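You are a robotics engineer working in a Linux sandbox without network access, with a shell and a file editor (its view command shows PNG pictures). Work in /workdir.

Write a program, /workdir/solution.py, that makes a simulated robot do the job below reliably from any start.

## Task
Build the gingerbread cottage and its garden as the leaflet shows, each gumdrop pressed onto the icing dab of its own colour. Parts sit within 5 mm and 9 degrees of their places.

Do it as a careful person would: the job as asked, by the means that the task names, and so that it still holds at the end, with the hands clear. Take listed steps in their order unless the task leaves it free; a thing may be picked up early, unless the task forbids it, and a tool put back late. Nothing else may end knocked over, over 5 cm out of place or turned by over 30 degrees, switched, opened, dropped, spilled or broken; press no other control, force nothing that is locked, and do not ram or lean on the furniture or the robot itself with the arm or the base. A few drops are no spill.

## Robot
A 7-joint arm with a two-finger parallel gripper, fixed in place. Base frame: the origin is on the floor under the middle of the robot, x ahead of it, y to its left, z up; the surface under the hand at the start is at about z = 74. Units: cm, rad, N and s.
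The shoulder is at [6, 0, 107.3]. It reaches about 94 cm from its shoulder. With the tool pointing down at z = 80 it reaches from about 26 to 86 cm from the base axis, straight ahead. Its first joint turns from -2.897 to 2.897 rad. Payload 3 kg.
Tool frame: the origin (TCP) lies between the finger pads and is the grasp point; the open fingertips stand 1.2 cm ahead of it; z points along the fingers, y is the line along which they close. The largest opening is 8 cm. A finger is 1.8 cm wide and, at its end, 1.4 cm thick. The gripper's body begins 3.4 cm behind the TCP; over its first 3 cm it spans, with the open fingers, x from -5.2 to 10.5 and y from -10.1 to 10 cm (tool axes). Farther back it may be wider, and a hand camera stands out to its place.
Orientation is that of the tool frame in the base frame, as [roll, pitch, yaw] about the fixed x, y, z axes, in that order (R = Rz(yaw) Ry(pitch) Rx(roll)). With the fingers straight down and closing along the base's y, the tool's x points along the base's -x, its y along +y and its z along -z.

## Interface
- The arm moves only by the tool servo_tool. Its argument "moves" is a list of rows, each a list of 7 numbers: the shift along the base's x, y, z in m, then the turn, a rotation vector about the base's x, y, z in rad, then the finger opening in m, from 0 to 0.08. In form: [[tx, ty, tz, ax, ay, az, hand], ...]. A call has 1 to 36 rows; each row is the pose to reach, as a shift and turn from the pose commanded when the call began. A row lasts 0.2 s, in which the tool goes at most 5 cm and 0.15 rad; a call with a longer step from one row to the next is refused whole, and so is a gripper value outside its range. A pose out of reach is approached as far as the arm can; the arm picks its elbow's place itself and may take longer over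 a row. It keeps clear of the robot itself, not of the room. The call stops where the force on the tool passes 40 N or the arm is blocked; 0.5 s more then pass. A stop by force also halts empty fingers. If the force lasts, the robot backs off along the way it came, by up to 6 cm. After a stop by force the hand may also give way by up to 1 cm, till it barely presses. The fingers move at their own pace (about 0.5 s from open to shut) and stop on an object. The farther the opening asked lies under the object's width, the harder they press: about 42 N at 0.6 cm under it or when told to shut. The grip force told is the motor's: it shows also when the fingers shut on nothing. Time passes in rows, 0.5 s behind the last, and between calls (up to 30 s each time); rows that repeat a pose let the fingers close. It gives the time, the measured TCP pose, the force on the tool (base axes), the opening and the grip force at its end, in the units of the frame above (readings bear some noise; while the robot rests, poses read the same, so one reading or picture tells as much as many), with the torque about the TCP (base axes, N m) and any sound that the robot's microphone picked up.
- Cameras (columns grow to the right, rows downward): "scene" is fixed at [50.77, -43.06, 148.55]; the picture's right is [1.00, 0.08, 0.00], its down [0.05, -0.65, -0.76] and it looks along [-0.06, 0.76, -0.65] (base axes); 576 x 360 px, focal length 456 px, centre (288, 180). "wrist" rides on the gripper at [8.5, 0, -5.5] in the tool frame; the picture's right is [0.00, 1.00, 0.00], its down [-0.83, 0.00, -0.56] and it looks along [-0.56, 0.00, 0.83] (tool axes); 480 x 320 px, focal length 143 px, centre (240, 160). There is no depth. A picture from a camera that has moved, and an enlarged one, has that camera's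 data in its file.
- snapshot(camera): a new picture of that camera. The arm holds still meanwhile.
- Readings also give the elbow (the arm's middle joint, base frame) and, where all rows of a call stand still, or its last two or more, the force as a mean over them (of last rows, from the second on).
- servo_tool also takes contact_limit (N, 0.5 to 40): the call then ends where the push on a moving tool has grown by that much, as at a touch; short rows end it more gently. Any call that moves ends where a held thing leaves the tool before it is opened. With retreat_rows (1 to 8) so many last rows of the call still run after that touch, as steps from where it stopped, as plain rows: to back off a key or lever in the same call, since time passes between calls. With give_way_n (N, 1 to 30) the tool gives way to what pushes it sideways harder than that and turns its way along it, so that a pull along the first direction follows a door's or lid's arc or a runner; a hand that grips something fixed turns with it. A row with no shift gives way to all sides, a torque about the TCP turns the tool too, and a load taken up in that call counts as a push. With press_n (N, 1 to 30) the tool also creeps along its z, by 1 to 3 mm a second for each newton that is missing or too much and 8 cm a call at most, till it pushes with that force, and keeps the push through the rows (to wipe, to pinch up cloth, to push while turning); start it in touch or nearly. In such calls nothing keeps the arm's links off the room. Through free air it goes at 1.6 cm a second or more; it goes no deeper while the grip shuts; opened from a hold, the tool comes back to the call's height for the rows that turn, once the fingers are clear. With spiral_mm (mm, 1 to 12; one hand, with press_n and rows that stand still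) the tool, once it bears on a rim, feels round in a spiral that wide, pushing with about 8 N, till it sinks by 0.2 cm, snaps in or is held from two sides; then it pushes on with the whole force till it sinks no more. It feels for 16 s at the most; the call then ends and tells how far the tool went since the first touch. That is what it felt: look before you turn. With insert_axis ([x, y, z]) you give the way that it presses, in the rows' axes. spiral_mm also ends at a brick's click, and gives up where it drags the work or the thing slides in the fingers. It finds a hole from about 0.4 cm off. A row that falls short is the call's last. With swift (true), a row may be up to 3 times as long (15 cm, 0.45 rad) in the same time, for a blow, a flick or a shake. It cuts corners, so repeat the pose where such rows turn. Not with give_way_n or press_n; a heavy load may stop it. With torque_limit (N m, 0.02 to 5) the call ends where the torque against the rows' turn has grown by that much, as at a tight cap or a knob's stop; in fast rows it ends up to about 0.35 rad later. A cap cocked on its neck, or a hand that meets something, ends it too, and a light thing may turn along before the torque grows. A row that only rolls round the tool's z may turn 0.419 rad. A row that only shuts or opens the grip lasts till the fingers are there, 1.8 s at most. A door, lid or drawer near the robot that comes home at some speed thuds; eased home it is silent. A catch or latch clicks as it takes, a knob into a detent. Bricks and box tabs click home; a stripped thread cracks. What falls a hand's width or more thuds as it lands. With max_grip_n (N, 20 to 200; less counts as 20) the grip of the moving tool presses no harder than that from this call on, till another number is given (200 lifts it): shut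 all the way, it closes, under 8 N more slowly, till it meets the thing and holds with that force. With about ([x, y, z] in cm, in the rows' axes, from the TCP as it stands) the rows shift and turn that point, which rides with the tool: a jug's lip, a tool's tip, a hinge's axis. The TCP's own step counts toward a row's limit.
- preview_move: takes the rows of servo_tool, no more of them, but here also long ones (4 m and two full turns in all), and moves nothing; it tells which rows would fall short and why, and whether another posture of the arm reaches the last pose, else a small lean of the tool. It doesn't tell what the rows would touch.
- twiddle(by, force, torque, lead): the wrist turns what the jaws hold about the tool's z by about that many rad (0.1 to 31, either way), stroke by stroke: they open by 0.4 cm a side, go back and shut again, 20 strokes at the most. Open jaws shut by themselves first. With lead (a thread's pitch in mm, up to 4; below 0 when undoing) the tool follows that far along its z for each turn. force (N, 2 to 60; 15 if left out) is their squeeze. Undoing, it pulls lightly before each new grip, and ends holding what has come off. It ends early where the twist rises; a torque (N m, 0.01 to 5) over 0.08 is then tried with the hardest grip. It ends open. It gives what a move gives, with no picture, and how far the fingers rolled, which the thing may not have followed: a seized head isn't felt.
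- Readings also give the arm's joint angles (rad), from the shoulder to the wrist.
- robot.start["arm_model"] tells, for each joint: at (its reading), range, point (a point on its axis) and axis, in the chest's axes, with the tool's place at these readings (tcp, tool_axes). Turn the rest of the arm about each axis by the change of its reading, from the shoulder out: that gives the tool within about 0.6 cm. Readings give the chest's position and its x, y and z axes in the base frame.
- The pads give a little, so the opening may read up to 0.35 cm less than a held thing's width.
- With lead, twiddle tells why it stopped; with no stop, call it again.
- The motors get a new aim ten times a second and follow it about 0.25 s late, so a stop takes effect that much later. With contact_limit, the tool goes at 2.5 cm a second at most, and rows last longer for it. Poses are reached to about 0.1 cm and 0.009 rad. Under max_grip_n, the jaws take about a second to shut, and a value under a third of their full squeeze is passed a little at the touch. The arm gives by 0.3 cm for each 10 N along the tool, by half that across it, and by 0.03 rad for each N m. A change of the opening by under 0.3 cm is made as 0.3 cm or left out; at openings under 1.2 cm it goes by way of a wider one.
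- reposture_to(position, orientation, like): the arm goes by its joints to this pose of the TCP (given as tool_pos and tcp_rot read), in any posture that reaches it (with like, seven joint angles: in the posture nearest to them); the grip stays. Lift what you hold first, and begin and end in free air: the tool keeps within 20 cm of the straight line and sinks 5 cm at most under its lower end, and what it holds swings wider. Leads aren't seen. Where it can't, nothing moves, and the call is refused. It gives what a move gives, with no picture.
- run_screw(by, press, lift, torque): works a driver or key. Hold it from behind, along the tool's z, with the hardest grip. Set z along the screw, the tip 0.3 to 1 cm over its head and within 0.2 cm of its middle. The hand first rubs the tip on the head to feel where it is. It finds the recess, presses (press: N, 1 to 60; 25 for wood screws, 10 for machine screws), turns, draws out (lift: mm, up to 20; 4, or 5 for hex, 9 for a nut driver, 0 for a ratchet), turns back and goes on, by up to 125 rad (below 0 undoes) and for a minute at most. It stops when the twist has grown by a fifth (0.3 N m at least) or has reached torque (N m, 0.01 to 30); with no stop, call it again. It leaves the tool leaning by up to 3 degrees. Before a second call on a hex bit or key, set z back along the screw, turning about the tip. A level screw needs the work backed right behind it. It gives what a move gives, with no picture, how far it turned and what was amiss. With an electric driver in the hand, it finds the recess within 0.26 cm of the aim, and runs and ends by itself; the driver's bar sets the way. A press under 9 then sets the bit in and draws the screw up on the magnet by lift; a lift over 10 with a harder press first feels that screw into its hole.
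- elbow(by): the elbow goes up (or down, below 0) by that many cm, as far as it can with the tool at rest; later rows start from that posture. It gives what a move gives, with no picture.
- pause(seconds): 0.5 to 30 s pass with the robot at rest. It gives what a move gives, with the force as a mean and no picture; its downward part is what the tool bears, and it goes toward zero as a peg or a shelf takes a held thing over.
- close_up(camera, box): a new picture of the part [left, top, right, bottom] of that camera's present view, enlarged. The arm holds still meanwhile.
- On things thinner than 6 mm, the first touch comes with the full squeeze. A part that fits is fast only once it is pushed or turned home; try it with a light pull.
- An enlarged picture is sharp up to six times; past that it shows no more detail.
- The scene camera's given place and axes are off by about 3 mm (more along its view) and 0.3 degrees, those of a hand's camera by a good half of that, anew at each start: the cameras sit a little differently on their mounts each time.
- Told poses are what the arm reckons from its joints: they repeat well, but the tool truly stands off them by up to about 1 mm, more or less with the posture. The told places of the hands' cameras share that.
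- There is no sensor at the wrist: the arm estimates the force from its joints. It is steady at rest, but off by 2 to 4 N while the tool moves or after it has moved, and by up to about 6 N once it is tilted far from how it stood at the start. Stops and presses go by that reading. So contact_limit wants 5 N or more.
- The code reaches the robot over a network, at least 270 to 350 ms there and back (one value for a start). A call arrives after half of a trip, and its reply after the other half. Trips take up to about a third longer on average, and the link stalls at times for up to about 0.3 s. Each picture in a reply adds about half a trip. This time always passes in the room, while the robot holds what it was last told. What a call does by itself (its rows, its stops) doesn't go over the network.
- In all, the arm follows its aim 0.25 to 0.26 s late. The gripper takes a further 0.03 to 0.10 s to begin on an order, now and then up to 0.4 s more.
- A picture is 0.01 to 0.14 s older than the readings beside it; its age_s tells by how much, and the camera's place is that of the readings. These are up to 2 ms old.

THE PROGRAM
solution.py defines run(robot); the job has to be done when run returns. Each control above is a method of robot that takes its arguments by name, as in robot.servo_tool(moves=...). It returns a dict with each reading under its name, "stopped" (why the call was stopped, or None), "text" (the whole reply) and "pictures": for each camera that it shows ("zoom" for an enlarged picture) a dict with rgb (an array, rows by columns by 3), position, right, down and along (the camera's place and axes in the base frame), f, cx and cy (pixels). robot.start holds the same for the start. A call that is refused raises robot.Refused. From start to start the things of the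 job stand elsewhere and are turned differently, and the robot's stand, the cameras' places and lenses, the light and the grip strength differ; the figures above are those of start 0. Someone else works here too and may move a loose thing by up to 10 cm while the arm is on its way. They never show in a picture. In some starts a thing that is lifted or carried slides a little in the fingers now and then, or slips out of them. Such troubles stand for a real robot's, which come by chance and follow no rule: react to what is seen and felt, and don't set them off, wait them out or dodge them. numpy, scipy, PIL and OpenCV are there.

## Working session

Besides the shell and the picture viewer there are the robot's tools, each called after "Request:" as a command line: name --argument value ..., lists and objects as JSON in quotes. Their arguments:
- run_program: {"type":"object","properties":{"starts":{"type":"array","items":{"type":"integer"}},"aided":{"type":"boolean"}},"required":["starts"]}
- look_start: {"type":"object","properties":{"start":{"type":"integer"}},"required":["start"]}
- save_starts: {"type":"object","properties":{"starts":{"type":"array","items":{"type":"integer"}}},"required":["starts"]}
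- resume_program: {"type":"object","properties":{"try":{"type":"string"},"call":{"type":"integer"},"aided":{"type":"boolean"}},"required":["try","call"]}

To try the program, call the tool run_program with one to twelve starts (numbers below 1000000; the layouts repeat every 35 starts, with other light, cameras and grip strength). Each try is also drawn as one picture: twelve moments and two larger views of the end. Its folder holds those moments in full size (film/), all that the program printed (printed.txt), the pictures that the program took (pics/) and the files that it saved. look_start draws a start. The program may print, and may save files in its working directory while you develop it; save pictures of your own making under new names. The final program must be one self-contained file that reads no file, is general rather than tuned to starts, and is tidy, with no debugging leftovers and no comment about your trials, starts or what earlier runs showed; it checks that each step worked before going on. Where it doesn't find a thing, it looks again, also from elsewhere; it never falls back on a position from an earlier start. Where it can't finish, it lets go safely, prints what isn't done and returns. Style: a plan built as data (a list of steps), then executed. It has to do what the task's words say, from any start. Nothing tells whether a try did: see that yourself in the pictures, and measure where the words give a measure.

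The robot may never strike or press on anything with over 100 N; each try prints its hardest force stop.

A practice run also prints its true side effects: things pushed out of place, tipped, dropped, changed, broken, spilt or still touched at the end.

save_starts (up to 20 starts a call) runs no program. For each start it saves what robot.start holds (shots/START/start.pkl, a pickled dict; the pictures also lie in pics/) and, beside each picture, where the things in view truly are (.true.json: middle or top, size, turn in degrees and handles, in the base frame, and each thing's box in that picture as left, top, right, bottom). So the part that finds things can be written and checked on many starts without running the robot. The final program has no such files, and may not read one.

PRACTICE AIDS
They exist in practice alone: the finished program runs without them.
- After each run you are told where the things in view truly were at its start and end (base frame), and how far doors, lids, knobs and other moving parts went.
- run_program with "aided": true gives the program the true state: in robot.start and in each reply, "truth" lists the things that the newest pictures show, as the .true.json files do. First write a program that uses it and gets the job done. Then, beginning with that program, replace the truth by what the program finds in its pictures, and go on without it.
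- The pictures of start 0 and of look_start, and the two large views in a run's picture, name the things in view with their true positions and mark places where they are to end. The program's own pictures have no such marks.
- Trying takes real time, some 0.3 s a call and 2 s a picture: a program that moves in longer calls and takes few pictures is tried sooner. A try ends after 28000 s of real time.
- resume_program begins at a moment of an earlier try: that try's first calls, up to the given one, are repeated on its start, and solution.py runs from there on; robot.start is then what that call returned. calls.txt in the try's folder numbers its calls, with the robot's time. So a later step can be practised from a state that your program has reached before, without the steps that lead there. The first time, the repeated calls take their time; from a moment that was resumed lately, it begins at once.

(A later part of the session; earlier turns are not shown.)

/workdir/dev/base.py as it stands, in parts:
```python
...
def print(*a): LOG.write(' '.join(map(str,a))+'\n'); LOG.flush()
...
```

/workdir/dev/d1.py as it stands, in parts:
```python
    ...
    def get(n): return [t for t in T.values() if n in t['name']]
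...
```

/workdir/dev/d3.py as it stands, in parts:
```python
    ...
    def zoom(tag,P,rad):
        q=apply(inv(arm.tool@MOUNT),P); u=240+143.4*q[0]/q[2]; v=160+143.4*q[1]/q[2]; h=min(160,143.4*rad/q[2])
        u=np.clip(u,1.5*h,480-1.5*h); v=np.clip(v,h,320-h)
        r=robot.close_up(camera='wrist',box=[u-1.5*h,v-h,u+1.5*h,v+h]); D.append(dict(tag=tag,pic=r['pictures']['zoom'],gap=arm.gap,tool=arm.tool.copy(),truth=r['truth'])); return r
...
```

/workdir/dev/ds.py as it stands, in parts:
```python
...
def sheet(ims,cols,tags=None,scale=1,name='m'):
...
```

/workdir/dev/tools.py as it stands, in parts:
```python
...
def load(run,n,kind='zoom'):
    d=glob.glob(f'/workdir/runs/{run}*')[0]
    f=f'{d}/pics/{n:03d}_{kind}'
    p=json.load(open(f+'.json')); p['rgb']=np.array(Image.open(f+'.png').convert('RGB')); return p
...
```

```bash
cd /workdir; cat src/c_view.py; cat dev/hook.py dev/lib.py dev/ds.py
```

```text
# ------------------------------------------------------------------ pictures

# log(red / green), log(blue / green), their spread, least and most brightness, all against the board's white
COLOURS = {
    "table": (0.07, -0.34, 0.06, 0.3, 2), "tray": (-0.42, 0.24, 0.2, 0.2, 2), "white": (0, 0, 0.06, 0.55, 2),
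    "paper": (0.02, -0.09, 0.06, 0.45, 2), "dark": (-0.09, 0.05, 0.14, 0, 0.38), "biscuit": (0.48, -0.47, 0.11, 0.12, 2),
    "pink": (0.45, 0.19, 0.11, 0.3, 2), "wafer": (0.24, -0.5, 0.06, 0.3, 2), "fir": (-0.5, -0.48, 0.15, 0.08, 2),
    "red": (1.1, 0.0, 0.25, 0.2, 2), "yellow": (0.18, -1.25, 0.25, 0.3, 2), "green": (-0.75, -0.64, 0.2, 0.2, 2),
    "purple": (0.53, 0.68, 0.2, 0.15, 2),
}
MOUNT = shift(8.5, 0, -5.56) @ rot(y=-0.597) @ rot(z=np.pi / 2)


def strangeness(rgb, colour):
    """How many spreads the white-balanced pixels lie from the colour."""
    red, blue, spread, least, most = COLOURS[colour]
    logs = np.log(rgb + 0.01)
    bright = rgb.max(-1)
    hue = np.hypot(logs[..., 0] - logs[..., 1] - red, (logs[..., 2] - logs[..., 1] - blue) / 1.3) / spread
    return np.hypot(hue, np.maximum(np.maximum(least - bright, bright - most), 0) / 0.06)


def likeness(rgb, colour):
    return 1 / (1 + (strangeness(rgb, colour) / 1.7) ** 4)


class View:
    """One picture of the wrist camera, white-balanced, with the camera's corrected pose."""

    def __init__(self, picture, white, amend, gap):
        self.told = shift(*picture["position"])
        axes = np.array([picture[key] for key in ("right", "down", "along")]).T
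        self.told[:3, :3] = Rotation.from_matrix(axes).as_matrix()
        self.f, self.centre = picture["f"], np.array([picture["cx"], picture["cy"]]) - 0.5
        self.rgb = (np.asarray(picture["rgb"]) / white).astype(np.float32)
        self.T = self.told @ amend
        self.tool = self.told @ inv(MOUNT)
        boxes = hand_boxes(gap)[:9] + [-0.15, 0.15, -0.05, 0.05, -0.1, 0.15]
        self.hand = [block("white", *box).placed(self.tool) for box in boxes]

    @property
    def eye(self):
        return self.T[:3, 3]

    def project(self, points):
        local = apply(inv(self.T), points)
        return self.centre + self.f * local[..., :2] / np.maximum(local[..., 2:], 0.05)

    def sample(self, pixels):
        pixels = pixels.astype(np.float32)
        return cv2.remap(self.rgb, pixels[..., 0], pixels[..., 1], cv2.INTER_LINEAR, borderValue=(1, 0, 1))

    def shows(self, points, blockers=(), border=5):
        pixels = self.project(points)
        seen = ((pixels > border) & (pixels < np.array(self.rgb.shape[1::-1]) - border)).all(1)
        for prism in [*blockers, *self.hand]:
            seen[seen] = ~prism.hides(self.eye, points[seen])
        return seen

    def top_view(self, centre, half, scale):
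        """The level plane through centre as this picture shows it: rows along y, columns along x."""
        steps = (np.arange(2 * half + 1) - half) / scale
        return self.sample(self.project(centre + np.dstack([*np.meshgrid(steps, steps), np.zeros((len(steps),) * 2)])))


def stencil(prisms, eye, centre, half, scale):
    """Which prism, counted from 1, the top view round centre would show at each pixel."""
    labels = np.zeros((2 * half + 1,) * 2, np.uint8)
    floor = prisms[0].rings[..., 2].max()
    for label, prism in enumerate(prisms, 1):
        rings = prism.rings.copy()
        if label > 1:
            rings[..., 2] = np.maximum(rings[..., 2], floor)
        flat = eye + (rings - eye) * ((centre[2] - eye[2]) / np.minimum(rings[..., 2:] - eye[2], -1))
        low, high = np.round(((flat - centre)[..., :2] * scale + half) * 16).astype(np.int32)
        for polygon in (low, high, *np.stack([low, high, np.roll(high, -1, 0), np.roll(low, -1, 0)], 1)):
            cv2.fillPoly(labels, [polygon], label, shift=4)
    return labels


def match(view, prisms, near, radius, yaws, scale, taken):
    """The best score, and its pose, of the prisms' coloured silhouette over places round near and the yaws."""
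    corners = np.concatenate([prism.rings.reshape(-1, 3) for prism in prisms])
    centre = near + UP * prisms[0].rings[..., 2].max()
    slant = np.linalg.norm((view.eye - near)[:2]) / (view.eye[2] - near[2])
    size = 1.25 * np.linalg.norm(corners[:, :2], axis=1).max() + np.ptp(corners[:, 2]) * min(slant, 1.5) + 1.5
    half, span = int(size * scale), int(np.ceil(radius * scale))
    top = view.top_view(centre, half + span, scale)
    colours = np.array([""] + [prism.colour for prism in prisms])
    maps = {colour: likeness(top, colour) for colour in set(colours[1:])}
    ground = np.maximum(likeness(top, "table"), likeness(top, "tray")) - maps[colours[1]]
    steps = (np.arange(2 * span + 1) - span) / scale
    places = near[:2] + np.dstack(np.meshgrid(steps, steps))
    barred = np.zeros(places.shape[:2], bool)
    for spot, room in taken:
        barred |= np.linalg.norm(places - spot[:2], axis=2) < room
    best = (-1.0, shift(*near))
    for yaw in yaws:
        labels = stencil([prism.placed(shift(*near) @ rot(z=yaw)) for prism in prisms], view.eye, centre, half, scale)
        away = cv2.distanceTransform((labels == 0).astype(np.uint8), cv2.DIST_L2, 3)
        layers = [(maps[colour], colours[labels] == colour) for colour in maps]
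        layers.append((ground, (away > 0) & (away <= max(0.7 * scale, 2))))
        layers = [(image, mask.astype(np.float32)) for image, mask in layers if mask.any()]
        weights = [mask.sum() ** 0.3 for _, mask in layers]
        scores = sum(cv2.matchTemplate(image, mask * (weight / mask.sum()), cv2.TM_CCORR)
                     for (image, mask), weight in zip(layers, weights)) / sum(weights)
        scores[barred] = -1
        where = np.unravel_index(scores.argmax(), scores.shape)
        if scores[where] > best[0]:
            best = (float(scores[where]), shift(*places[where], near[2]) @ rot(z=yaw))
    return best


def search(view, prisms, near, radius, yaws, scale, taken=()):
    """Looks for a thing that stands within radius of near, but not where `taken` rules it out."""
    score, T = match(view, prisms, near, radius, yaws, scale, taken)
    if np.linalg.norm(T[:3, 3] - near) > 3:
        score, T = match(view, prisms, T[:3, 3], 4, yaws, scale, taken)
    fine = yaw_of(T) + np.arange(-3, 4) * 0.035 if len(yaws) > 1 else yaws
    return match(view, prisms, T[:3, 3], 1.2, fine, 2 * scale, taken)


def trace(view, shape, T, reach, blockers):
    """For the marks in view: their points, their normals in the picture and up to three edges found along those."""
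    points, along, first, second = (shape.marks @ T[:3, :3].T).transpose(1, 0, 2)
    points = points + T[:3, 3]
    sight = unit(view.eye - points)
    facing = np.sort([(first * sight).sum(1), (second * sight).sum(1)], 0)
    outline = facing[0] <= 0
    crease = (facing[0] > 0.2) & ((first * second).sum(1) < 0.6)
    keep = (facing[1] > 0) & (outline | crease) & (np.abs((along * sight).sum(1)) < 0.995)
    outward = unit(first + second)
    keep[keep] = view.shows((points + 0.06 * outward + 0.05 * sight)[keep], [*shape.placed(T), *blockers])
    if not keep.any():
        return None
    points, along, outward, outline, colours = (a[keep] for a in (points, along, outward, outline, shape.colours))
    pixels = view.project(points)
    tangent = unit(view.project(points + 0.01 * along) - pixels)
    normal = tangent[:, ::-1] * [1, -1]
    normal *= np.sign(((view.project(points + 0.01 * outward) - pixels) * normal).sum(1))[:, None]
    zoom = view.f / apply(inv(view.T), points)[:, 2]
    limit = np.clip(reach * zoom, 2.0, 45)
    steps = np.arange(-np.ceil(limit.max()) - 4, np.ceil(limit.max()) + 4.1, 0.5)
    lines = pixels[:, None] + steps[:, None] * normal[:, None]
    profile = sum(view.sample(lines + side * tangent[:, None]) for side in (-1.2, 0, 1.2)) / 3
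    smooth = ndimage.gaussian_filter1d(profile, 1.5, axis=1)
    slope = np.linalg.norm(ndimage.gaussian_filter1d(profile, 1.8, axis=1, order=1), axis=2)
    strange = np.zeros_like(slope)
    for colour in set(colours):
        strange[colours == colour] = strangeness(smooth[colours == colour], colour)
    light = smooth.mean(2)
    inside, outside = np.roll(strange, 5, 1), np.roll(strange, -5, 1)
    drop = np.where((colours == "white")[:, None], (np.roll(light, 4, 1) - np.roll(light, -4, 1)) * 25, outside - inside)
    suits = np.where(outline[:, None], np.clip(drop / 2, 0, 1), 0.5 * (outside < 2.2)) * (inside < 2.6)
    peak = (slope > np.roll(slope, 1, 1)) & (slope >= np.roll(slope, -1, 1)) & (np.abs(steps) <= limit[:, None])
    merit = peak * suits * np.clip(slope / 0.03 - 0.2, 0, 1) ** 0.5 * (1 + np.minimum(slope, 0.1) * 5) / 1.5
    rows, picks = np.arange(len(points))[:, None], np.clip(np.argsort(-merit, 1)[:, :3], 1, len(steps) - 2)
    a, b, c = (slope[rows, picks + k] for k in (-1, 0, 1))
    offsets = steps[picks] + 0.5 * np.clip(0.5 * (a - c) / (a - 2 * b + c - 1e-9), -1, 1)
    return dict(points=shape.marks[keep, 0], normal=normal, zoom=zoom, outline=outline, merit=merit[rows, picks],
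                found=(pixels * normal).sum(1)[:, None] + offsets)


def misfit(view, sighting, T, tolerance):
    """Each mark's distance from the likeliest edge, in units of its noise, and the weight that it earns."""
    gaps = (view.project(apply(T, sighting["points"])) * sighting["normal"]).sum(1)[:, None] - sighting["found"]
    noise = np.hypot(0.35, 0.015 * sighting["zoom"])[:, None]
    weights = sighting["merit"] / (1 + (gaps / np.hypot(1.5 * noise, tolerance * sighting["zoom"][:, None])) ** 2) ** 2
    rows, picks = np.arange(len(gaps)), weights.argmax(1)
    return (gaps / noise)[rows, picks], weights[rows, picks]


def adjust(views, shape, place, slack, reach, blockers=()):
    """Fits numbers, expected within slack of zero, so that the shape's edges meet those in the pictures.

    place(numbers, view) gives the shape's pose for a view. Returns the numbers and the share of its outline found.
    """
    slack = np.array(slack, float)
    numbers, share = np.zeros(len(slack)), 0.0
    for scope in (reach, reach / 2, min(reach / 4, 0.1)):
        sightings = [(view, trace(view, shape, place(numbers, view), scope, blockers)) for view in views]
        sightings = [(view, sighting) for view, sighting in sightings if sighting]
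        if not sightings:
            return numbers, 0.0
        for tolerance in scope * np.array([0.8, 0.5, 0.3, 0.15, 0.1]):
            normal, pull = np.eye(len(slack)), -numbers / slack
            for view, sighting in sightings:
                T = place(numbers, view)
                gaps, weights = misfit(view, sighting, T, tolerance)
                base = view.project(apply(T, sighting["points"]))
                moved = [view.project(apply(place(numbers + 1e-3 * row, view), sighting["points"])) for row in np.diag(slack)]
                slopes = ((np.array(moved) - base) * sighting["normal"]).sum(2).T * 1e3
                slopes /= np.hypot(0.35, 0.015 * sighting["zoom"])[:, None]
                weights = weights * min(1, 40 / len(gaps)) / (1 + (tolerance / 0.06) ** 2)
                normal += slopes.T @ (slopes * weights[:, None])
                pull -= slopes.T @ (gaps * weights)
            numbers = numbers + slack * np.linalg.solve(normal, pull)
    hits = []
    for view, sighting in sightings:
        gaps, weights = misfit(view, sighting, place(numbers, view), 0.03)
        hits += list(((np.abs(gaps) < 3.5) & (weights > 0.01))[sighting["outline"]])
    return numbers, sum(hits) / max(len(hits), 12)


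def fit(views, shape, T, slack, reach, blockers=()):
    """The shape's pose near T; slack is how far it may be shifted along and turned about its own axes."""
    numbers, share = adjust(views, shape, lambda x, view: T @ pose(x[:3], x[3:]), slack, reach, blockers)
    return T @ pose(numbers[:3], numbers[3:]), share

# ---- dev hook
import pickle, builtins, time as _time
_LOG=open('log.txt','w')
def log(*a): _LOG.write(' '.join(str(np.round(x,3).tolist()) if isinstance(x,(np.ndarray,np.floating,float)) else str(x) for x in a)+'\n'); _LOG.flush()
class Spy:
    def __init__(s,r): s._r=r; s.start=r.start; s.Refused=r.Refused; s.n=0; s.truth={}; s.note(r.start)
    def note(s,rep):
        s.last=rep
        if 'truth' in rep: s.now=rep['truth']
    def __getattr__(s,k):
        f=getattr(s._r,k)
        def g(**kw):
            rep=f(**kw); s.n+=1; s.note(rep); return rep
        return g
import glob,sys
sys.path.insert(0,'/workdir/dev')
_src=''.join(open(f).read() for f in sorted(glob.glob('/workdir/src/*.py')))
open('/tmp/all_src.py','w').write(_src)
exec(compile(_src,'/tmp/all_src.py','exec'))
from ds import *
np.set_printoptions(precision=3,suppress=True,linewidth=170)
MOUNT0=np.eye(4); MOUNT0[:3,:3]=Rotation.from_matrix(np.array([[0,1,0],[-.827,0,-.5622],[-.5622,0,.827]]).T).as_matrix(); MOUNT0[:3,3]=[8.5,0,-5.5]
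STARTS=[38,48,60,63,67,49]
WHITE={38:[212,203,188],48:[195,189,184],60:[181,186,187],63:[215,212,204],67:[198,206,205],49:[200,197,191]}
def V(d,s,amend=np.eye(4)): return View(d['pic'],np.array(WHITE[s],float),amend,d['gap'])
def overlay(v,items,k=2):
    im=cv2.resize(np.clip(v.rgb*200,0,255).astype(np.uint8),None,fx=k,fy=k,interpolation=cv2.INTER_CUBIC)
    for shape,T,*bl in items:
        sg=trace(v,shape,T,.1,bl[0] if bl else ())
        if not sg: continue
        g,w=misfit(v,sg,T,.03); uv=(v.project(apply(T,sg['points']))+.5)*k-.5
        for p,gg,ww,o in zip(uv,g,w,sg['outline']):
            cv2.circle(im,(int(round(p[0]*4)),int(round(p[1]*4))),4,((0,255,0) if o else (0,255,255)) if abs(gg)<3.5 and ww>.01 else (255,0,255) if o else (0,0,255),-1,shift=2)
    return im
def tpose(t,name=None):
    z=t['foot_top_z'][0] if 'board' not in t['name'] else 76
    return shift(*t['centre'][:2],z)@rot(z=np.radians(t['yaw']))
NAMES={'gingerbread side wall':'wall','window gable':'window gable','doorway gable':'doorway gable','gingerbread fence':'fence','red gingerbread door':'door','pointed tree half':'pointed tree','forked tree half':'forked tree','gingerbread roof panel':'roof','wafer roll':'wafer','iced cake board':'board'}
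def nm(t): return NAMES.get(t['name'],t['name'])
import pickle,glob,numpy as np,cv2
from PIL import Image
def data(s,run='023'): return pickle.load(open(f'/workdir/runs/{run}_start{s}/data.pkl','rb'))
def sheet(ims,cols,tags=None,scale=1,name='m'):
    ims=[cv2.resize(i,None,fx=scale,fy=scale,interpolation=cv2.INTER_AREA if scale<1 else cv2.INTER_CUBIC) for i in ims]
    h=max(i.shape[0] for i in ims); w=max(i.shape[1] for i in ims)
    W=np.zeros((h*((len(ims)+cols-1)//cols),w*cols,3),np.uint8)
    for k,i in enumerate(ims):
        if i.ndim==2: i=np.dstack([i]*3)
        i=i.copy()
        if tags: cv2.putText(i,str(tags[k]),(3,12),0,.45,(0,255,255),1)
        W[k//cols*h:k//cols*h+i.shape[0],k%cols*w:k%cols*w+i.shape[1]]=i
    Image.fromarray(W).save(f'/workdir/pics/{name}.png')
```

```bash
cd /workdir; cat dev/d1.py dev/d2.py dev/d3.py dev/t3.py dev/t5.py dev/t6.py dev/o3.py; ls runs | tail -20; python3 - <<'E'
import json,glob
f=glob.glob('shots/0/**/*scene*.true.json',recursive=True)[0]
d=json.load(open(f))
for t in (d if isinstance(d,list) else d.get('things',d)):
    print(json.dumps(t)[:420])
E
```

```text
MOUNT=np.eye(4); MOUNT[:3,:3]=np.array([[0,1,0],[-.827,0,-.5622],[-.5622,0,.827]]).T; MOUNT[:3,3]=[8.5,0,-5.5]
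def run(robot):
    robot=Spy(robot); arm=Arm(robot); D=[]
    T={}
    def upd(rep):
        for t in rep.get('truth',[]):
            k=(t['name'],)
            for kk in T:
                if kk[0]==t['name'] and (t['name'].split()[-1] not in ('wall','panel','fence') or np.hypot(*(np.array(T[kk]['centre'])-t['centre'])[:2])<1.5): k=kk; break
            else: k=(t['name'],len(T))
            T[k]=t
    upd(robot.start)
    def get(n): return [t for t in T.values() if n in t['name']]
    def go(E):
        st=arm.follow(arm.arc(arm.aim,E)); log('go',st,arm.tool[:3,3]-E[:3,3],rotvec(arm.tool@inv(E)),arm.joints,arm.solve(E))
    def shot(tag,P=None,rad=None):
        if P is None: r=robot.snapshot(camera='wrist'); p=r['pictures']['wrist']
        else:
            q=apply(inv(arm.tool@MOUNT),P); u=240+143.4*q[0]/q[2]; v=160+143.4*q[1]/q[2]; h=min(160,143.4*rad/q[2])
            u=np.clip(u,1.5*h,480-1.5*h); v=np.clip(v,h,320-h)
            r=robot.close_up(camera='wrist',box=[u-1.5*h,v-h,u+1.5*h,v+h]); p=r['pictures']['zoom']
        upd(r); D.append(dict(tag=tag,pic=p,tool=arm.tool.copy(),gap=arm.gap,truth=r.get('truth'),n=robot.n))
    def look(P,h,heading=None,back=.3,off=0.):
        P=np.array(P,float); az=arm.azimuth(P)
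        for hd,bk,of in ([(heading,back,off)] if heading is not None else [(az,back,off),(az,0,off),(az+np.pi,back,off),(az+np.pi,.5,off+.3),(az,0,.4)]):
            R=hand_down(hd,-bk); C=P+h*np.array([-np.tan(of)*np.cos(hd),-np.tan(of)*np.sin(hd),1])
            E=shift(*(C-R[:3,:3]@MOUNT[:3,3]))@R
            if arm.solve(E) is not None: go(E); return True
        log('no look',P); return False
    b=get('board')[0]; B=np.array(b['centre']); az=arm.azimuth(B); rb=arm.radius(B)
    arm.move(shift(z=max(0,104-arm.aim[2,3]))@arm.aim)
    for da in (-32,0,32):
        P=arm.polar(az+da/rb,rb-2,74); look(P,40,off=.12); shot('wide'); shot('survey',P,30)
    for k,(dh,h,bk,of) in enumerate(((0,24,.3,0),(1.6,26,0,.35),(3.1,22,.3,0),(-1.5,26,0,.35))):
        if look([B[0],B[1],76],h,az+dh,bk,of): shot('calib',B,15)
    for nm,h in (('gable',26),('red ginger',22)):
        L=get(nm); t=L[0]; 
        c=np.mean([t['centre'] for t in (get('gable')+get('wall') if nm=='gable' else L)],0); c[2]=76
        look(c,h+4); shot('rack '+nm,c,18)
        for t in (get('wall')+get('gable') if nm=='gable' else get('tree')+get('red ginger')):
            top=np.array([*t['centre'][:2],max(t['foot_top_z'][1]+3,87.)])
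            for hd,tl in itertools.product((0,np.pi),(0,.3,-.3)):
                E=shift(*top)@hand_down(np.radians(t['yaw'])+hd,tl)
                if arm.solve(E) is not None and (np.cos(np.radians(t['yaw'])+hd-az)>0 or True):
                    arm.opening=2.0
                    if np.linalg.norm(rotvec(E@inv(arm.aim)))>.2: go(shift(z=6)@E)
                    go(E); shot('hover '+t['name'],t['centre'],7); break
        arm.opening=8; arm.move(shift(z=8)@arm.aim)
    for t in get('roof')+get('wafer')+get('gumdrop'):
        look(t['centre'],22); shot('over '+t['name'],t['centre'],13)
    pickle.dump((D,list(T.values())),open('data.pkl','wb'))
MOUNT=np.eye(4); MOUNT[:3,:3]=np.array([[0,1,0],[-.827,0,-.5622],[-.5622,0,.827]]).T; MOUNT[:3,3]=[8.5,0,-5.5]
def run(robot):
    robot=Spy(robot); arm=Arm(robot); D=[]
    b=[t for t in robot.start['truth'] if 'board' in t['name']][0]
    B=shift(*b['centre'][:2],76)@rot(z=np.radians(b['yaw']))
    rng=np.random.default_rng(1)
    for hd,at in ((0,(11,-5.5,8)),(np.pi/2,(-4.5,0,8))):
        E=B@shift(*at)@hand_down(hd)
        if arm.solve(E) is None: continue
        arm.follow(arm.arc(arm.aim,shift(z=10)@E)); arm.move(E)
        for k in range(26):
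            kind='micro' if k<14 else 'hop'
            if k<14: arm.move(shift(*rng.normal(size=3)*rng.choice([.02,.05,.1]))@arm.aim)
            else:
                N=shift(*rng.normal(size=2)*.04,0)@E
                arm.move(shift(z=1)@N,shift(z=1)@N,N,step=.4)
            p=robot.close_up(camera='wrist',box=[90,10,390,210])['pictures']['zoom']
            D.append(dict(tag=kind,pic=p,tool=arm.tool.copy(),aim=arm.aim.copy(),hd=hd))
        arm.move(shift(z=10)@E)
    pickle.dump((D,B),open('data.pkl','wb'))
def run(robot):
    robot=Spy(robot); arm=Arm(robot); D=[]
    T=list(robot.start['truth'])
    def zoom(tag,P,rad):
        q=apply(inv(arm.tool@MOUNT),P); u=240+143.4*q[0]/q[2]; v=160+143.4*q[1]/q[2]; h=min(160,143.4*rad/q[2])
        u=np.clip(u,1.5*h,480-1.5*h); v=np.clip(v,h,320-h)
        r=robot.close_up(camera='wrist',box=[u-1.5*h,v-h,u+1.5*h,v+h]); D.append(dict(tag=tag,pic=r['pictures']['zoom'],gap=arm.gap,tool=arm.tool.copy(),truth=r['truth'])); return r
    def say(tag): log(tag,arm.tool[2,3],arm.aim[2,3],arm.force,arm.gap,arm.reply['finger_force'],arm.reply['stopped'],[l for l in arm.reply['text'].split('\n') if 'heard' in l])
    b=[t for t in T if 'board' in t['name']][0]
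    B=shift(*b['centre'][:2],76)@rot(z=np.radians(b['yaw']))
    az=arm.azimuth(B[:3,3])
    arm.follow(arm.arc(arm.aim,shift(*arm.polar(az-.45,55,95))@hand_down(az-.45)))
    r=robot.snapshot(camera='wrist'); T+=r['truth']
    zoom('pads8',arm.tool[:3,3],4.5)
    arm.jaws(3); zoom('pads3',arm.tool[:3,3],2.2)
    arm.jaws(4)
    for col,push in (('red',0),('yellow',.2),('green',.45),('purple',.9)):
        t=[t for t in T if col+' gum' in t['name']]
        if not t: continue
        t=t[0]; c=np.array(t['centre']); a=arm.azimuth(c); tl=.3 if arm.radius(c)>76 else 0
        G=shift(c[0],c[1],t['foot_top_z'][0]+1.45+tl)@hand_down(a,tl)
        arm.follow(arm.arc(arm.aim,shift(z=12)@G)); arm.move(shift(z=2)@G); zoom('side '+col,c,1.6)
        arm.move(G); arm.jaws(1.75); say('grip'); arm.move(shift(z=14)@G); zoom('held '+col,arm.tool[:3,3],2.2)
        P=shift(*apply(B,[*DABS[col],1.45+tl]))@hand_down(az,tl)
        arm.follow(arm.arc(arm.aim,shift(z=12)@P)); arm.move(shift(z=.6)@P); say('above')
        for d in np.arange(.3,-push-.01,-.15):
            arm.move(shift(z=d)@P); say(f'{col} {d:.2f}')
        arm.move(P); say('back')
        arm.jaws(4); r=zoom('placed '+col,apply(B,[*DABS[col],1]),2.5); log([t for t in r['truth'] if col+' gum' in t['name']])
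        arm.jaws(1.75); say('regrip')
        for d in (.15,.3,.5,.8,1.2):
            arm.move(shift(z=d)@P); say(f'pull {d}')
        r=zoom('pulled '+col,apply(B,[*DABS[col],1]),2.5); log([(t['name'],t['centre']) for t in r['truth'] if col+' gum' in t['name'] or 'board' in t['name']])
        arm.move(shift(z=.1)@P,contact_limit=6); arm.jaws(4); arm.move(shift(z=14)@P)
    pickle.dump((D,B),open('data.pkl','wb'))
from lib import *
from scipy.optimize import least_squares
def tri(vs,uvs):
    A=np.zeros((3,3)); b=np.zeros(3)
    for v,uv in zip(vs,uvs):
        d=unit(v.T[:3,:3]@np.r_[(np.array(uv)-v.centre)/v.f,1]); M=np.eye(3)-np.outer(d,d); A+=M; b+=M@v.eye
    return np.linalg.solve(A,b)
def rackpose(T,big):
    L=[t for t in T if any(k in t['name'] for k in (('wall','gable') if big else ('fence','tree','red ginger')))]
    c=np.mean([t['centre'] for t in L],0); return shift(c[0],c[1],74)@rot(z=np.radians(L[0]['yaw']))
if __name__=='__main__':
  for big in (1,0):
    for s in STARTS[:4]:
        D,T=data(s); R=rackpose(T,big)
        vs=[V(d,s) for d in D if d['tag'] in(('rack gable','survey','hover doorway gable','hover gingerbread side wall','over gingerbread roof panel') if big else ('rack red ginger','survey','hover red gingerbread door','hover forked tree half','over green gumdrop'))]
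        bl=[p for t in T if nm(t) in SHAPES for p in SHAPES[nm(t)].placed(tpose(t))]
        sh=SHAPES['big rack' if big else 'small rack']; h=sh.high
        def place(x,v): return R@pose(x[:3]*[1,1,0],[0,0,x[2]/10])@np.diag([1+x[3]/h[0],1+x[4]/h[1],1+x[5]/h[2],1])
        x,q=adjust(vs,sh,place,[.3,.3,.2,1,1,1],1.2,bl); print(big,x[:3],h+x[3:],q)
  D,T=data(38); B=tpose([t for t in T if 'board' in t['name']][0])
  import pickle
  st=pickle.load(open('/workdir/shots/0/start.pkl','rb'))
  im=cv2.resize(st['pictures']['scene']['rgb'][0:200,290:450],None,fx=4,fy=4,interpolation=cv2.INTER_CUBIC)
  w=cv2.resize(st['pictures']['wrist']['rgb'],None,fx=2,fy=2,interpolation=cv2.INTER_CUBIC)
  sheet([im,w],2)
from t3 import *
import time
FULL=np.arange(0,2*np.pi,.14); HALF=FULL[:23]
for s in STARTS:
    D,T=data(s); B=tpose([t for t in T if 'board' in t['name']][0])
    W=[V(d,s) for d in D if d['tag']=='wide']; SV=[V(d,s) for d in D if d['tag']=='survey']
    o=''
    for rk,k in (('big rack',2),('small rack',0)):
        R=rackpose(T,rk[0]=='b'); pr=SHAPES[rk].prisms+[p for n,y in RACKS[rk] for p in SHAPES[n].placed(shift(0,y,.8))]
        for v in (W[k],SV[k]):
            t0=time.time(); sc,F=search(v,pr,np.r_[v.eye[:2],74],22,FULL,2)
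            o+=f' {rk[:3]} {sc:.2f} {np.linalg.norm((F-R)[:2,3]):.1f} {wrap(yaw_of(F)-yaw_of(R)):.2f} t{time.time()-t0:.1f}'
    az=np.arctan2(B[1,3],B[0,3]-6)
    sc,F=search(W[1],[Prism('paper',rectangle(-21,21,0,4),-.3,0,rot(x=1.09))],np.r_[B[:2,3]+24*np.array([np.cos(az),np.sin(az)]),74],12,az-np.pi/2+np.arange(-5,6)*.14,1.5)
    F2,q=fit(W[1:2],SHAPES['leaflet'],F,[2,2,.05,.003,.003,.1],2)
    F3,q3=fit(W,SHAPES['leaflet'],F2,[2,2,.05,.003,.003,.1],2)
    print(s,o,'leaf',round(sc,2),(inv(F2)@F)[:2,3],round(q,2),(inv(F3)@F2)[:2,3],round(q3,2))
    for t in T:
        n=nm(t)
        if n in('roof','wafer') or 'gum' in n:
            R=tpose(t); o=n.ljust(15); k=2 if n=='roof' else 0; yaws=[0] if 'gum' in n else HALF
            others=[(np.array(u['centre']),6) for u in T if u is not t and nm(u)==n]+[(B[:3,3],12)]
            ov=min([V(d,s) for d in D if d['tag']=='over '+t['name']],key=lambda v:np.linalg.norm(v.project(R[:3,3])-[240,160]))
            for v,near,rad,scale in ((W[k],np.r_[W[k].eye[:2],74],34,3),(SV[k],np.r_[SV[k].eye[:2],74],34,4),(ov,np.r_[R[:2,3]+[4,3],74],12,5)):
                t0=time.time(); sc,F=search(v,SHAPES[n].prisms,near,rad,yaws,scale,others)
                o+=f' | {sc:.2f} {np.linalg.norm((F-R)[:2,3]):.1f}'
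                sc,F_=search(v,SHAPES[n].prisms,near,rad,yaws,scale,others+[(R[:3,3],8 if 'gum' not in n else 4.5)]); o+=f' ({sc:.2f}) t{(time.time()-t0)/2:.1f}'
            F2,q=fit([ov],SHAPES[n],F,[.5,.5,.05 if n=='roof' else .3,.002,.002,.05],.6)
            print('   ',o,(inv(R)@F2)[:3,3],round(q,2))
from t3 import *
def cal(v,gap,**k):
    v.hand=v.hand[2:]
    return adjust([v],pads(gap,**k),lambda x,view:view.told@inv(pose(x[:3],x[3:]))@inv(MOUNT),[.15,.15,.15,.002,.002,.002],.4)
if __name__=='__main__':
    D,B=data(60,'025'); ims=[]
    for d in (D[0],D[1],D[7]):
        v=V(d,60); x,q=cal(v,d['gap']); print(d['gap'],x,q)
        ims.append(overlay(v,[(pads(d['gap']),v.told@inv(pose(x[:3],x[3:]))@inv(MOUNT))],1.6))
    X=[]
    for s in range(35):
        st=pickle.load(open(f'/workdir/shots/{s}/start.pkl','rb'))
        x,q=cal(View(st['pictures']['wrist'],np.array([200,200,195.]),np.eye(4),8),8); X.append([*x,q])
    X=np.array(X); print(X.mean(0),X.std(0),np.median(X,0))
    d=D[2]; v=V(d,60); x,q=cal(V(D[1],60),D[1]['gap']); v=V(d,60,pose(x[:3],x[3:])); t=[t for t in d['truth'] if 'red gum' in t['name']][0]
    F,q=fit([v],SHAPES['red gumdrop'],tpose(t),[.3,.3,.01,.001,.001,.001],.4); print(inv(tpose(t))@F[:,3],q)
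    ims.append(overlay(v,[(SHAPES['red gumdrop'],F)],1.6))
    d=D[4]; v=V(d,60,pose(x[:3],x[3:])); F2,q=fit([v],SHAPES['board'],B,[.3,.3,.01,.001,.001,.001],.4); ims[0]=overlay(v,[(SHAPES['board'],F2),(SHAPES['red gumdrop'],fit([v],SHAPES['red gumdrop'],F2@shift(*DABS['red'],.3),[.3,.3,.01,.001,.001,.001],.4)[0])],1.6)
    sheet(ims,2,scale=.7)
import sys; sys.path.insert(0,'dev')
from tools import *
import pickle
def tr(s):
    T=[]
    for k in ('scene','wrist'):
        for t in json.load(open(f'shots/{s}/pics/000_{k}.true.json'))['things']:
            if not any(t['name']==u['name'] and t['centre']==u['centre'] for u in T): T.append(t)
    return T
if __name__=='__main__':
  ims=[]
  for s in range(35):
    st=pickle.load(open(f'shots/{s}/start.pkl','rb')); T=tr(s)
    b=[t for t in T if 'board' in t['name']][0]; a=np.radians(b['yaw'])
    p=st['pictures']['scene']
    im=rectify(p,[b['centre'][0],b['centre'][1],76],[np.cos(a),np.sin(a),0],[-np.sin(a),np.cos(a),0],(-16,16),(-13,13),6,grid=False)
    cv2.putText(im,str(s),(2,12),0,.5,(255,0,0),1)
    ims.append(im)
    c=np.array(b['centre'][:2])-[6,0]
    print(s,len(T),b['centre'],b['yaw'],'r,az',round(np.hypot(*c)),round(np.degrees(np.arctan2(c[1],c[0]))),np.round(st['tool_pos']).tolist(),np.round(st['chest position'],1).tolist())
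  save(np.vstack([np.hstack(ims[i*7:i*7+7]) for i in range(5)]))
019_start7
020_start1
020_start19
020_start27
020_start57
020_start64
021_start1
021_start19
021_start27
021_start57
021_start64
022_start20
023_start38
023_start48
023_start49
023_start60
023_start63
023_start67
024_start38
025_start60
{"name": "iced cake board", "centre": [46.5, 36.5, 75.1], "size": [29.0, 24.0, 2.2], "yaw": -43.0, "tilt": 0, "foot_top_z": [74.0, 76.2], "box": [219, 153, 375, 264]}
{"name": "gingerbread side wall", "centre": [35.7, 60.8, 78.2], "size": [12.8, 0.6, 6.9], "yaw": 54.0, "tilt": 0, "foot_top_z": [74.8, 81.7], "box": [245, 109, 279, 150]}
{"name": "doorway gable", "centre": [29.6, 65.3, 79.7], "size": [15.6, 0.6, 9.8], "yaw": 54.0, "tilt": 0, "foot_top_z": [74.8, 84.6], "box": [222, 99, 262, 136]}
{"name": "gingerbread roof panel", "centre": [21.5, 50.0, 75.0], "size": [8.3, 12.8, 2.0], "yaw": -109.0, "tilt": 0, "foot_top_z": [74.0, 76.0], "box": [176, 147, 233, 178]}
{"name": "gingerbread fence", "centre": [71.6, 34.4, 76.9], "size": [6.0, 0.6, 4.2], "yaw": 36.0, "tilt": 0, "foot_top_z": [74.8, 79.0], "box": [393, 195, 416, 216]}
{"name": "gingerbread side wall", "centre": [38.8, 58.6, 78.2], "size": [12.8, 0.6, 6.9], "yaw": 54.0, "tilt": 0, "foot_top_z": [74.8, 81.7], "box": [255, 114, 289, 156]}
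{"name": "window gable", "centre": [32.7, 63.0, 79.7], "size": [15.6, 0.6, 9.8], "yaw": 54.0, "tilt": 0, "foot_top_z": [74.8, 84.6], "box": [232, 104, 271, 141]}
{"name": "gingerbread roof panel", "centre": [17.3, 73.9, 75.0], "size": [8.3, 12.8, 2.0], "yaw": -48.0, "tilt": 0, "foot_top_z": [74.0, 76.0], "box": [183, 101, 233, 127]}
{"name": "gingerbread fence", "centre": [73.8, 31.5, 76.9], "size": [6.0, 0.6, 4.2], "yaw": 36.0, "tilt": 0, "foot_top_z": [74.8, 79.0], "box": [404, 205, 427, 225]}
{"name": "forked tree half", "centre": [80.2, 22.8, 78.8], "size": [6.4, 0.6, 8.0], "yaw": 36.0, "tilt": 0, "foot_top_z": [74.8, 82.8], "box": [441, 225, 465, 255]}
{"name": "pointed tree half", "centre": [78.0, 25.7, 79.1], "size": [6.4, 0.6, 8.6], "yaw": 36.0, "tilt": 0, "foot_top_z": [74.8, 83.4], "box": [427, 214, 450, 245]}
{"name": "red gingerbread door", "centre": [75.9, 28.6, 77.3], "size": [2.4, 0.6, 5.1], "yaw": 36.0, "tilt": 0, "foot_top_z": [74.8, 79.9], "box": [421, 215, 434, 233]}
{"name": "wafer roll", "centre": [54.0, 9.5, 74.7], "size": [1.4, 12.0, 1.4], "yaw": -9.0, "tilt": 0, "foot_top_z": [74.0, 75.4], "box": [316, 272, 334, 328]}
{"name": "red gumdrop", "centre": [66.5, 38.7, 75.0], "size": [2.1, 2.1, 2.0], "yaw": -114.0, "tilt": 0, "foot_top_z": [74.0, 75.9], "box": [374, 194, 384, 204]}
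{"name": "yellow gumdrop", "centre": [38.3, 21.2, 75.0], "size": [2.1, 2.1, 2.0], "yaw": -45.0, "tilt": 0, "foot_top_z": [74.0, 75.9], "box": [248, 241, 258, 253]}
{"name": "green gumdrop", "centre": [61.2, 20.7, 75.5], "size": [2.1, 2.1, 2.0], "yaw": 50.0, "tilt": 0, "foot_top_z": [74.5, 76.4], "box": [355, 248, 365, 260]}
```

View /workdir/start0/pics/000_scene.png

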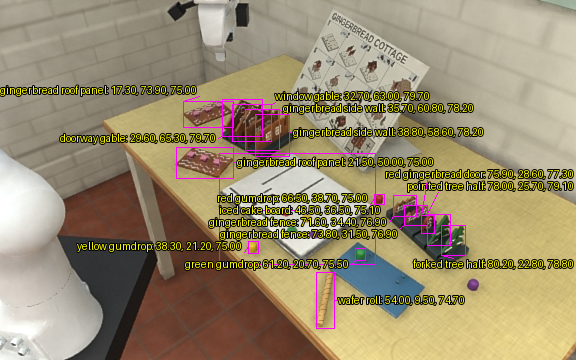

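```bash
cd /workdir; ls -t pics | head -80 | tr '\n' ' '; ls runs | tr '\n' ' '; ls runs/003*/pics | head -30
```

```text
m.png o74.png o46.png o18.png m1.png m2.png m0.png 003_start3 004_start3 005_start20 006_start20 007_start20 008_start20 009_start20 010_start20 011_start20 011_start26 011_start27 012_start20 013_start1 013_start20 013_start55 014_start20 014_start55 015_start20 016_start20 016_start55 016_start90 017_start1 017_start16 017_start19 017_start26 017_start27 017_start7 018_start20 019_start1 019_start19 019_start26 019_start27 019_start45 019_start57 019_start64 019_start7 020_start1 020_start19 020_start27 020_start57 020_start64 021_start1 021_start19 021_start27 021_start57 021_start64 022_start20 023_start38 023_start48 023_start49 023_start60 023_start63 023_start67 024_start38 025_start60 000_scene.json
000_scene.png
000_wrist.json
000_wrist.png
001_zoom.json
001_zoom.png
002_zoom.json
002_zoom.png
003_zoom.json
003_zoom.png
004_zoom.json
004_zoom.png
005_zoom.json
005_zoom.png
006_zoom.json
006_zoom.png
007_zoom.json
007_zoom.png
008_zoom.json
008_zoom.png
009_zoom.json
009_zoom.png
```

```bash
cd /workdir; python3 - <<'E'
import sys; sys.path.insert(0,'dev')
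from ds import *
import glob
fs=sorted(glob.glob('runs/004_start3/pics/*.png'))
print(len(fs))
ims=[np.array(Image.open(f).convert('RGB')) for f in fs]
ims=[cv2.resize(i,(300,200)) for i in ims]
sheet(ims[:24],5,[f[-12:-4] for f in fs][:24])
E
```

```text
19
```

View /workdir/pics/m.png

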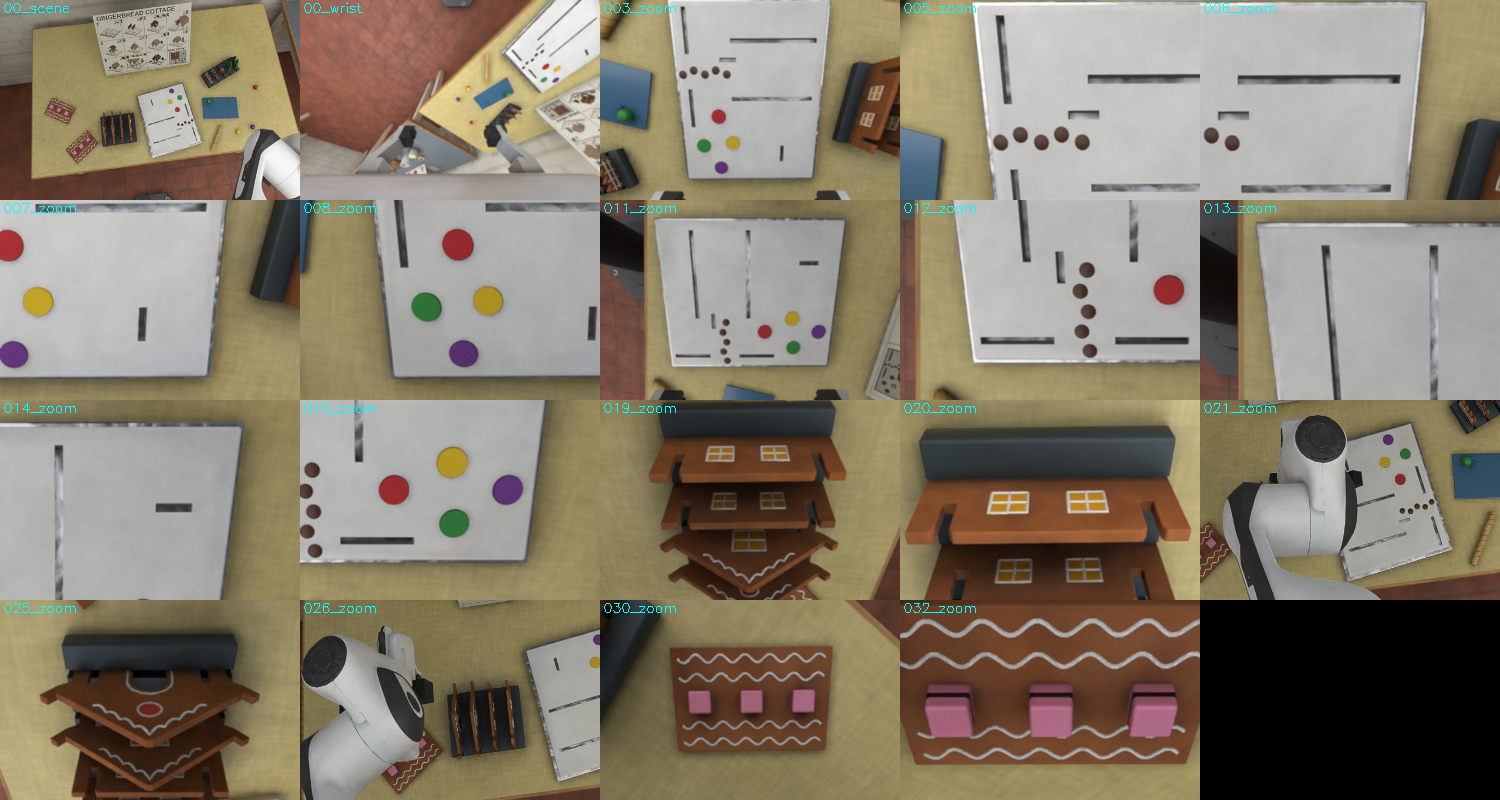

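```bash
cd /workdir; python3 - <<'E'
import sys; sys.path.insert(0,'dev')
from ds import *
import glob
fs=sorted(glob.glob('runs/003_start3/pics/*zoom.png'))
ims=[np.array(Image.open(f).convert('RGB')) for f in fs]
print([i.shape for i in ims])
sheet(ims,3,[f[-12:-4] for f in fs],scale=.9)
E
```

```text
[(360, 576, 3), (360, 576, 3), (360, 576, 3), (360, 576, 3), (360, 576, 3), (360, 576, 3), (360, 576, 3), (360, 576, 3), (360, 576, 3)]
```

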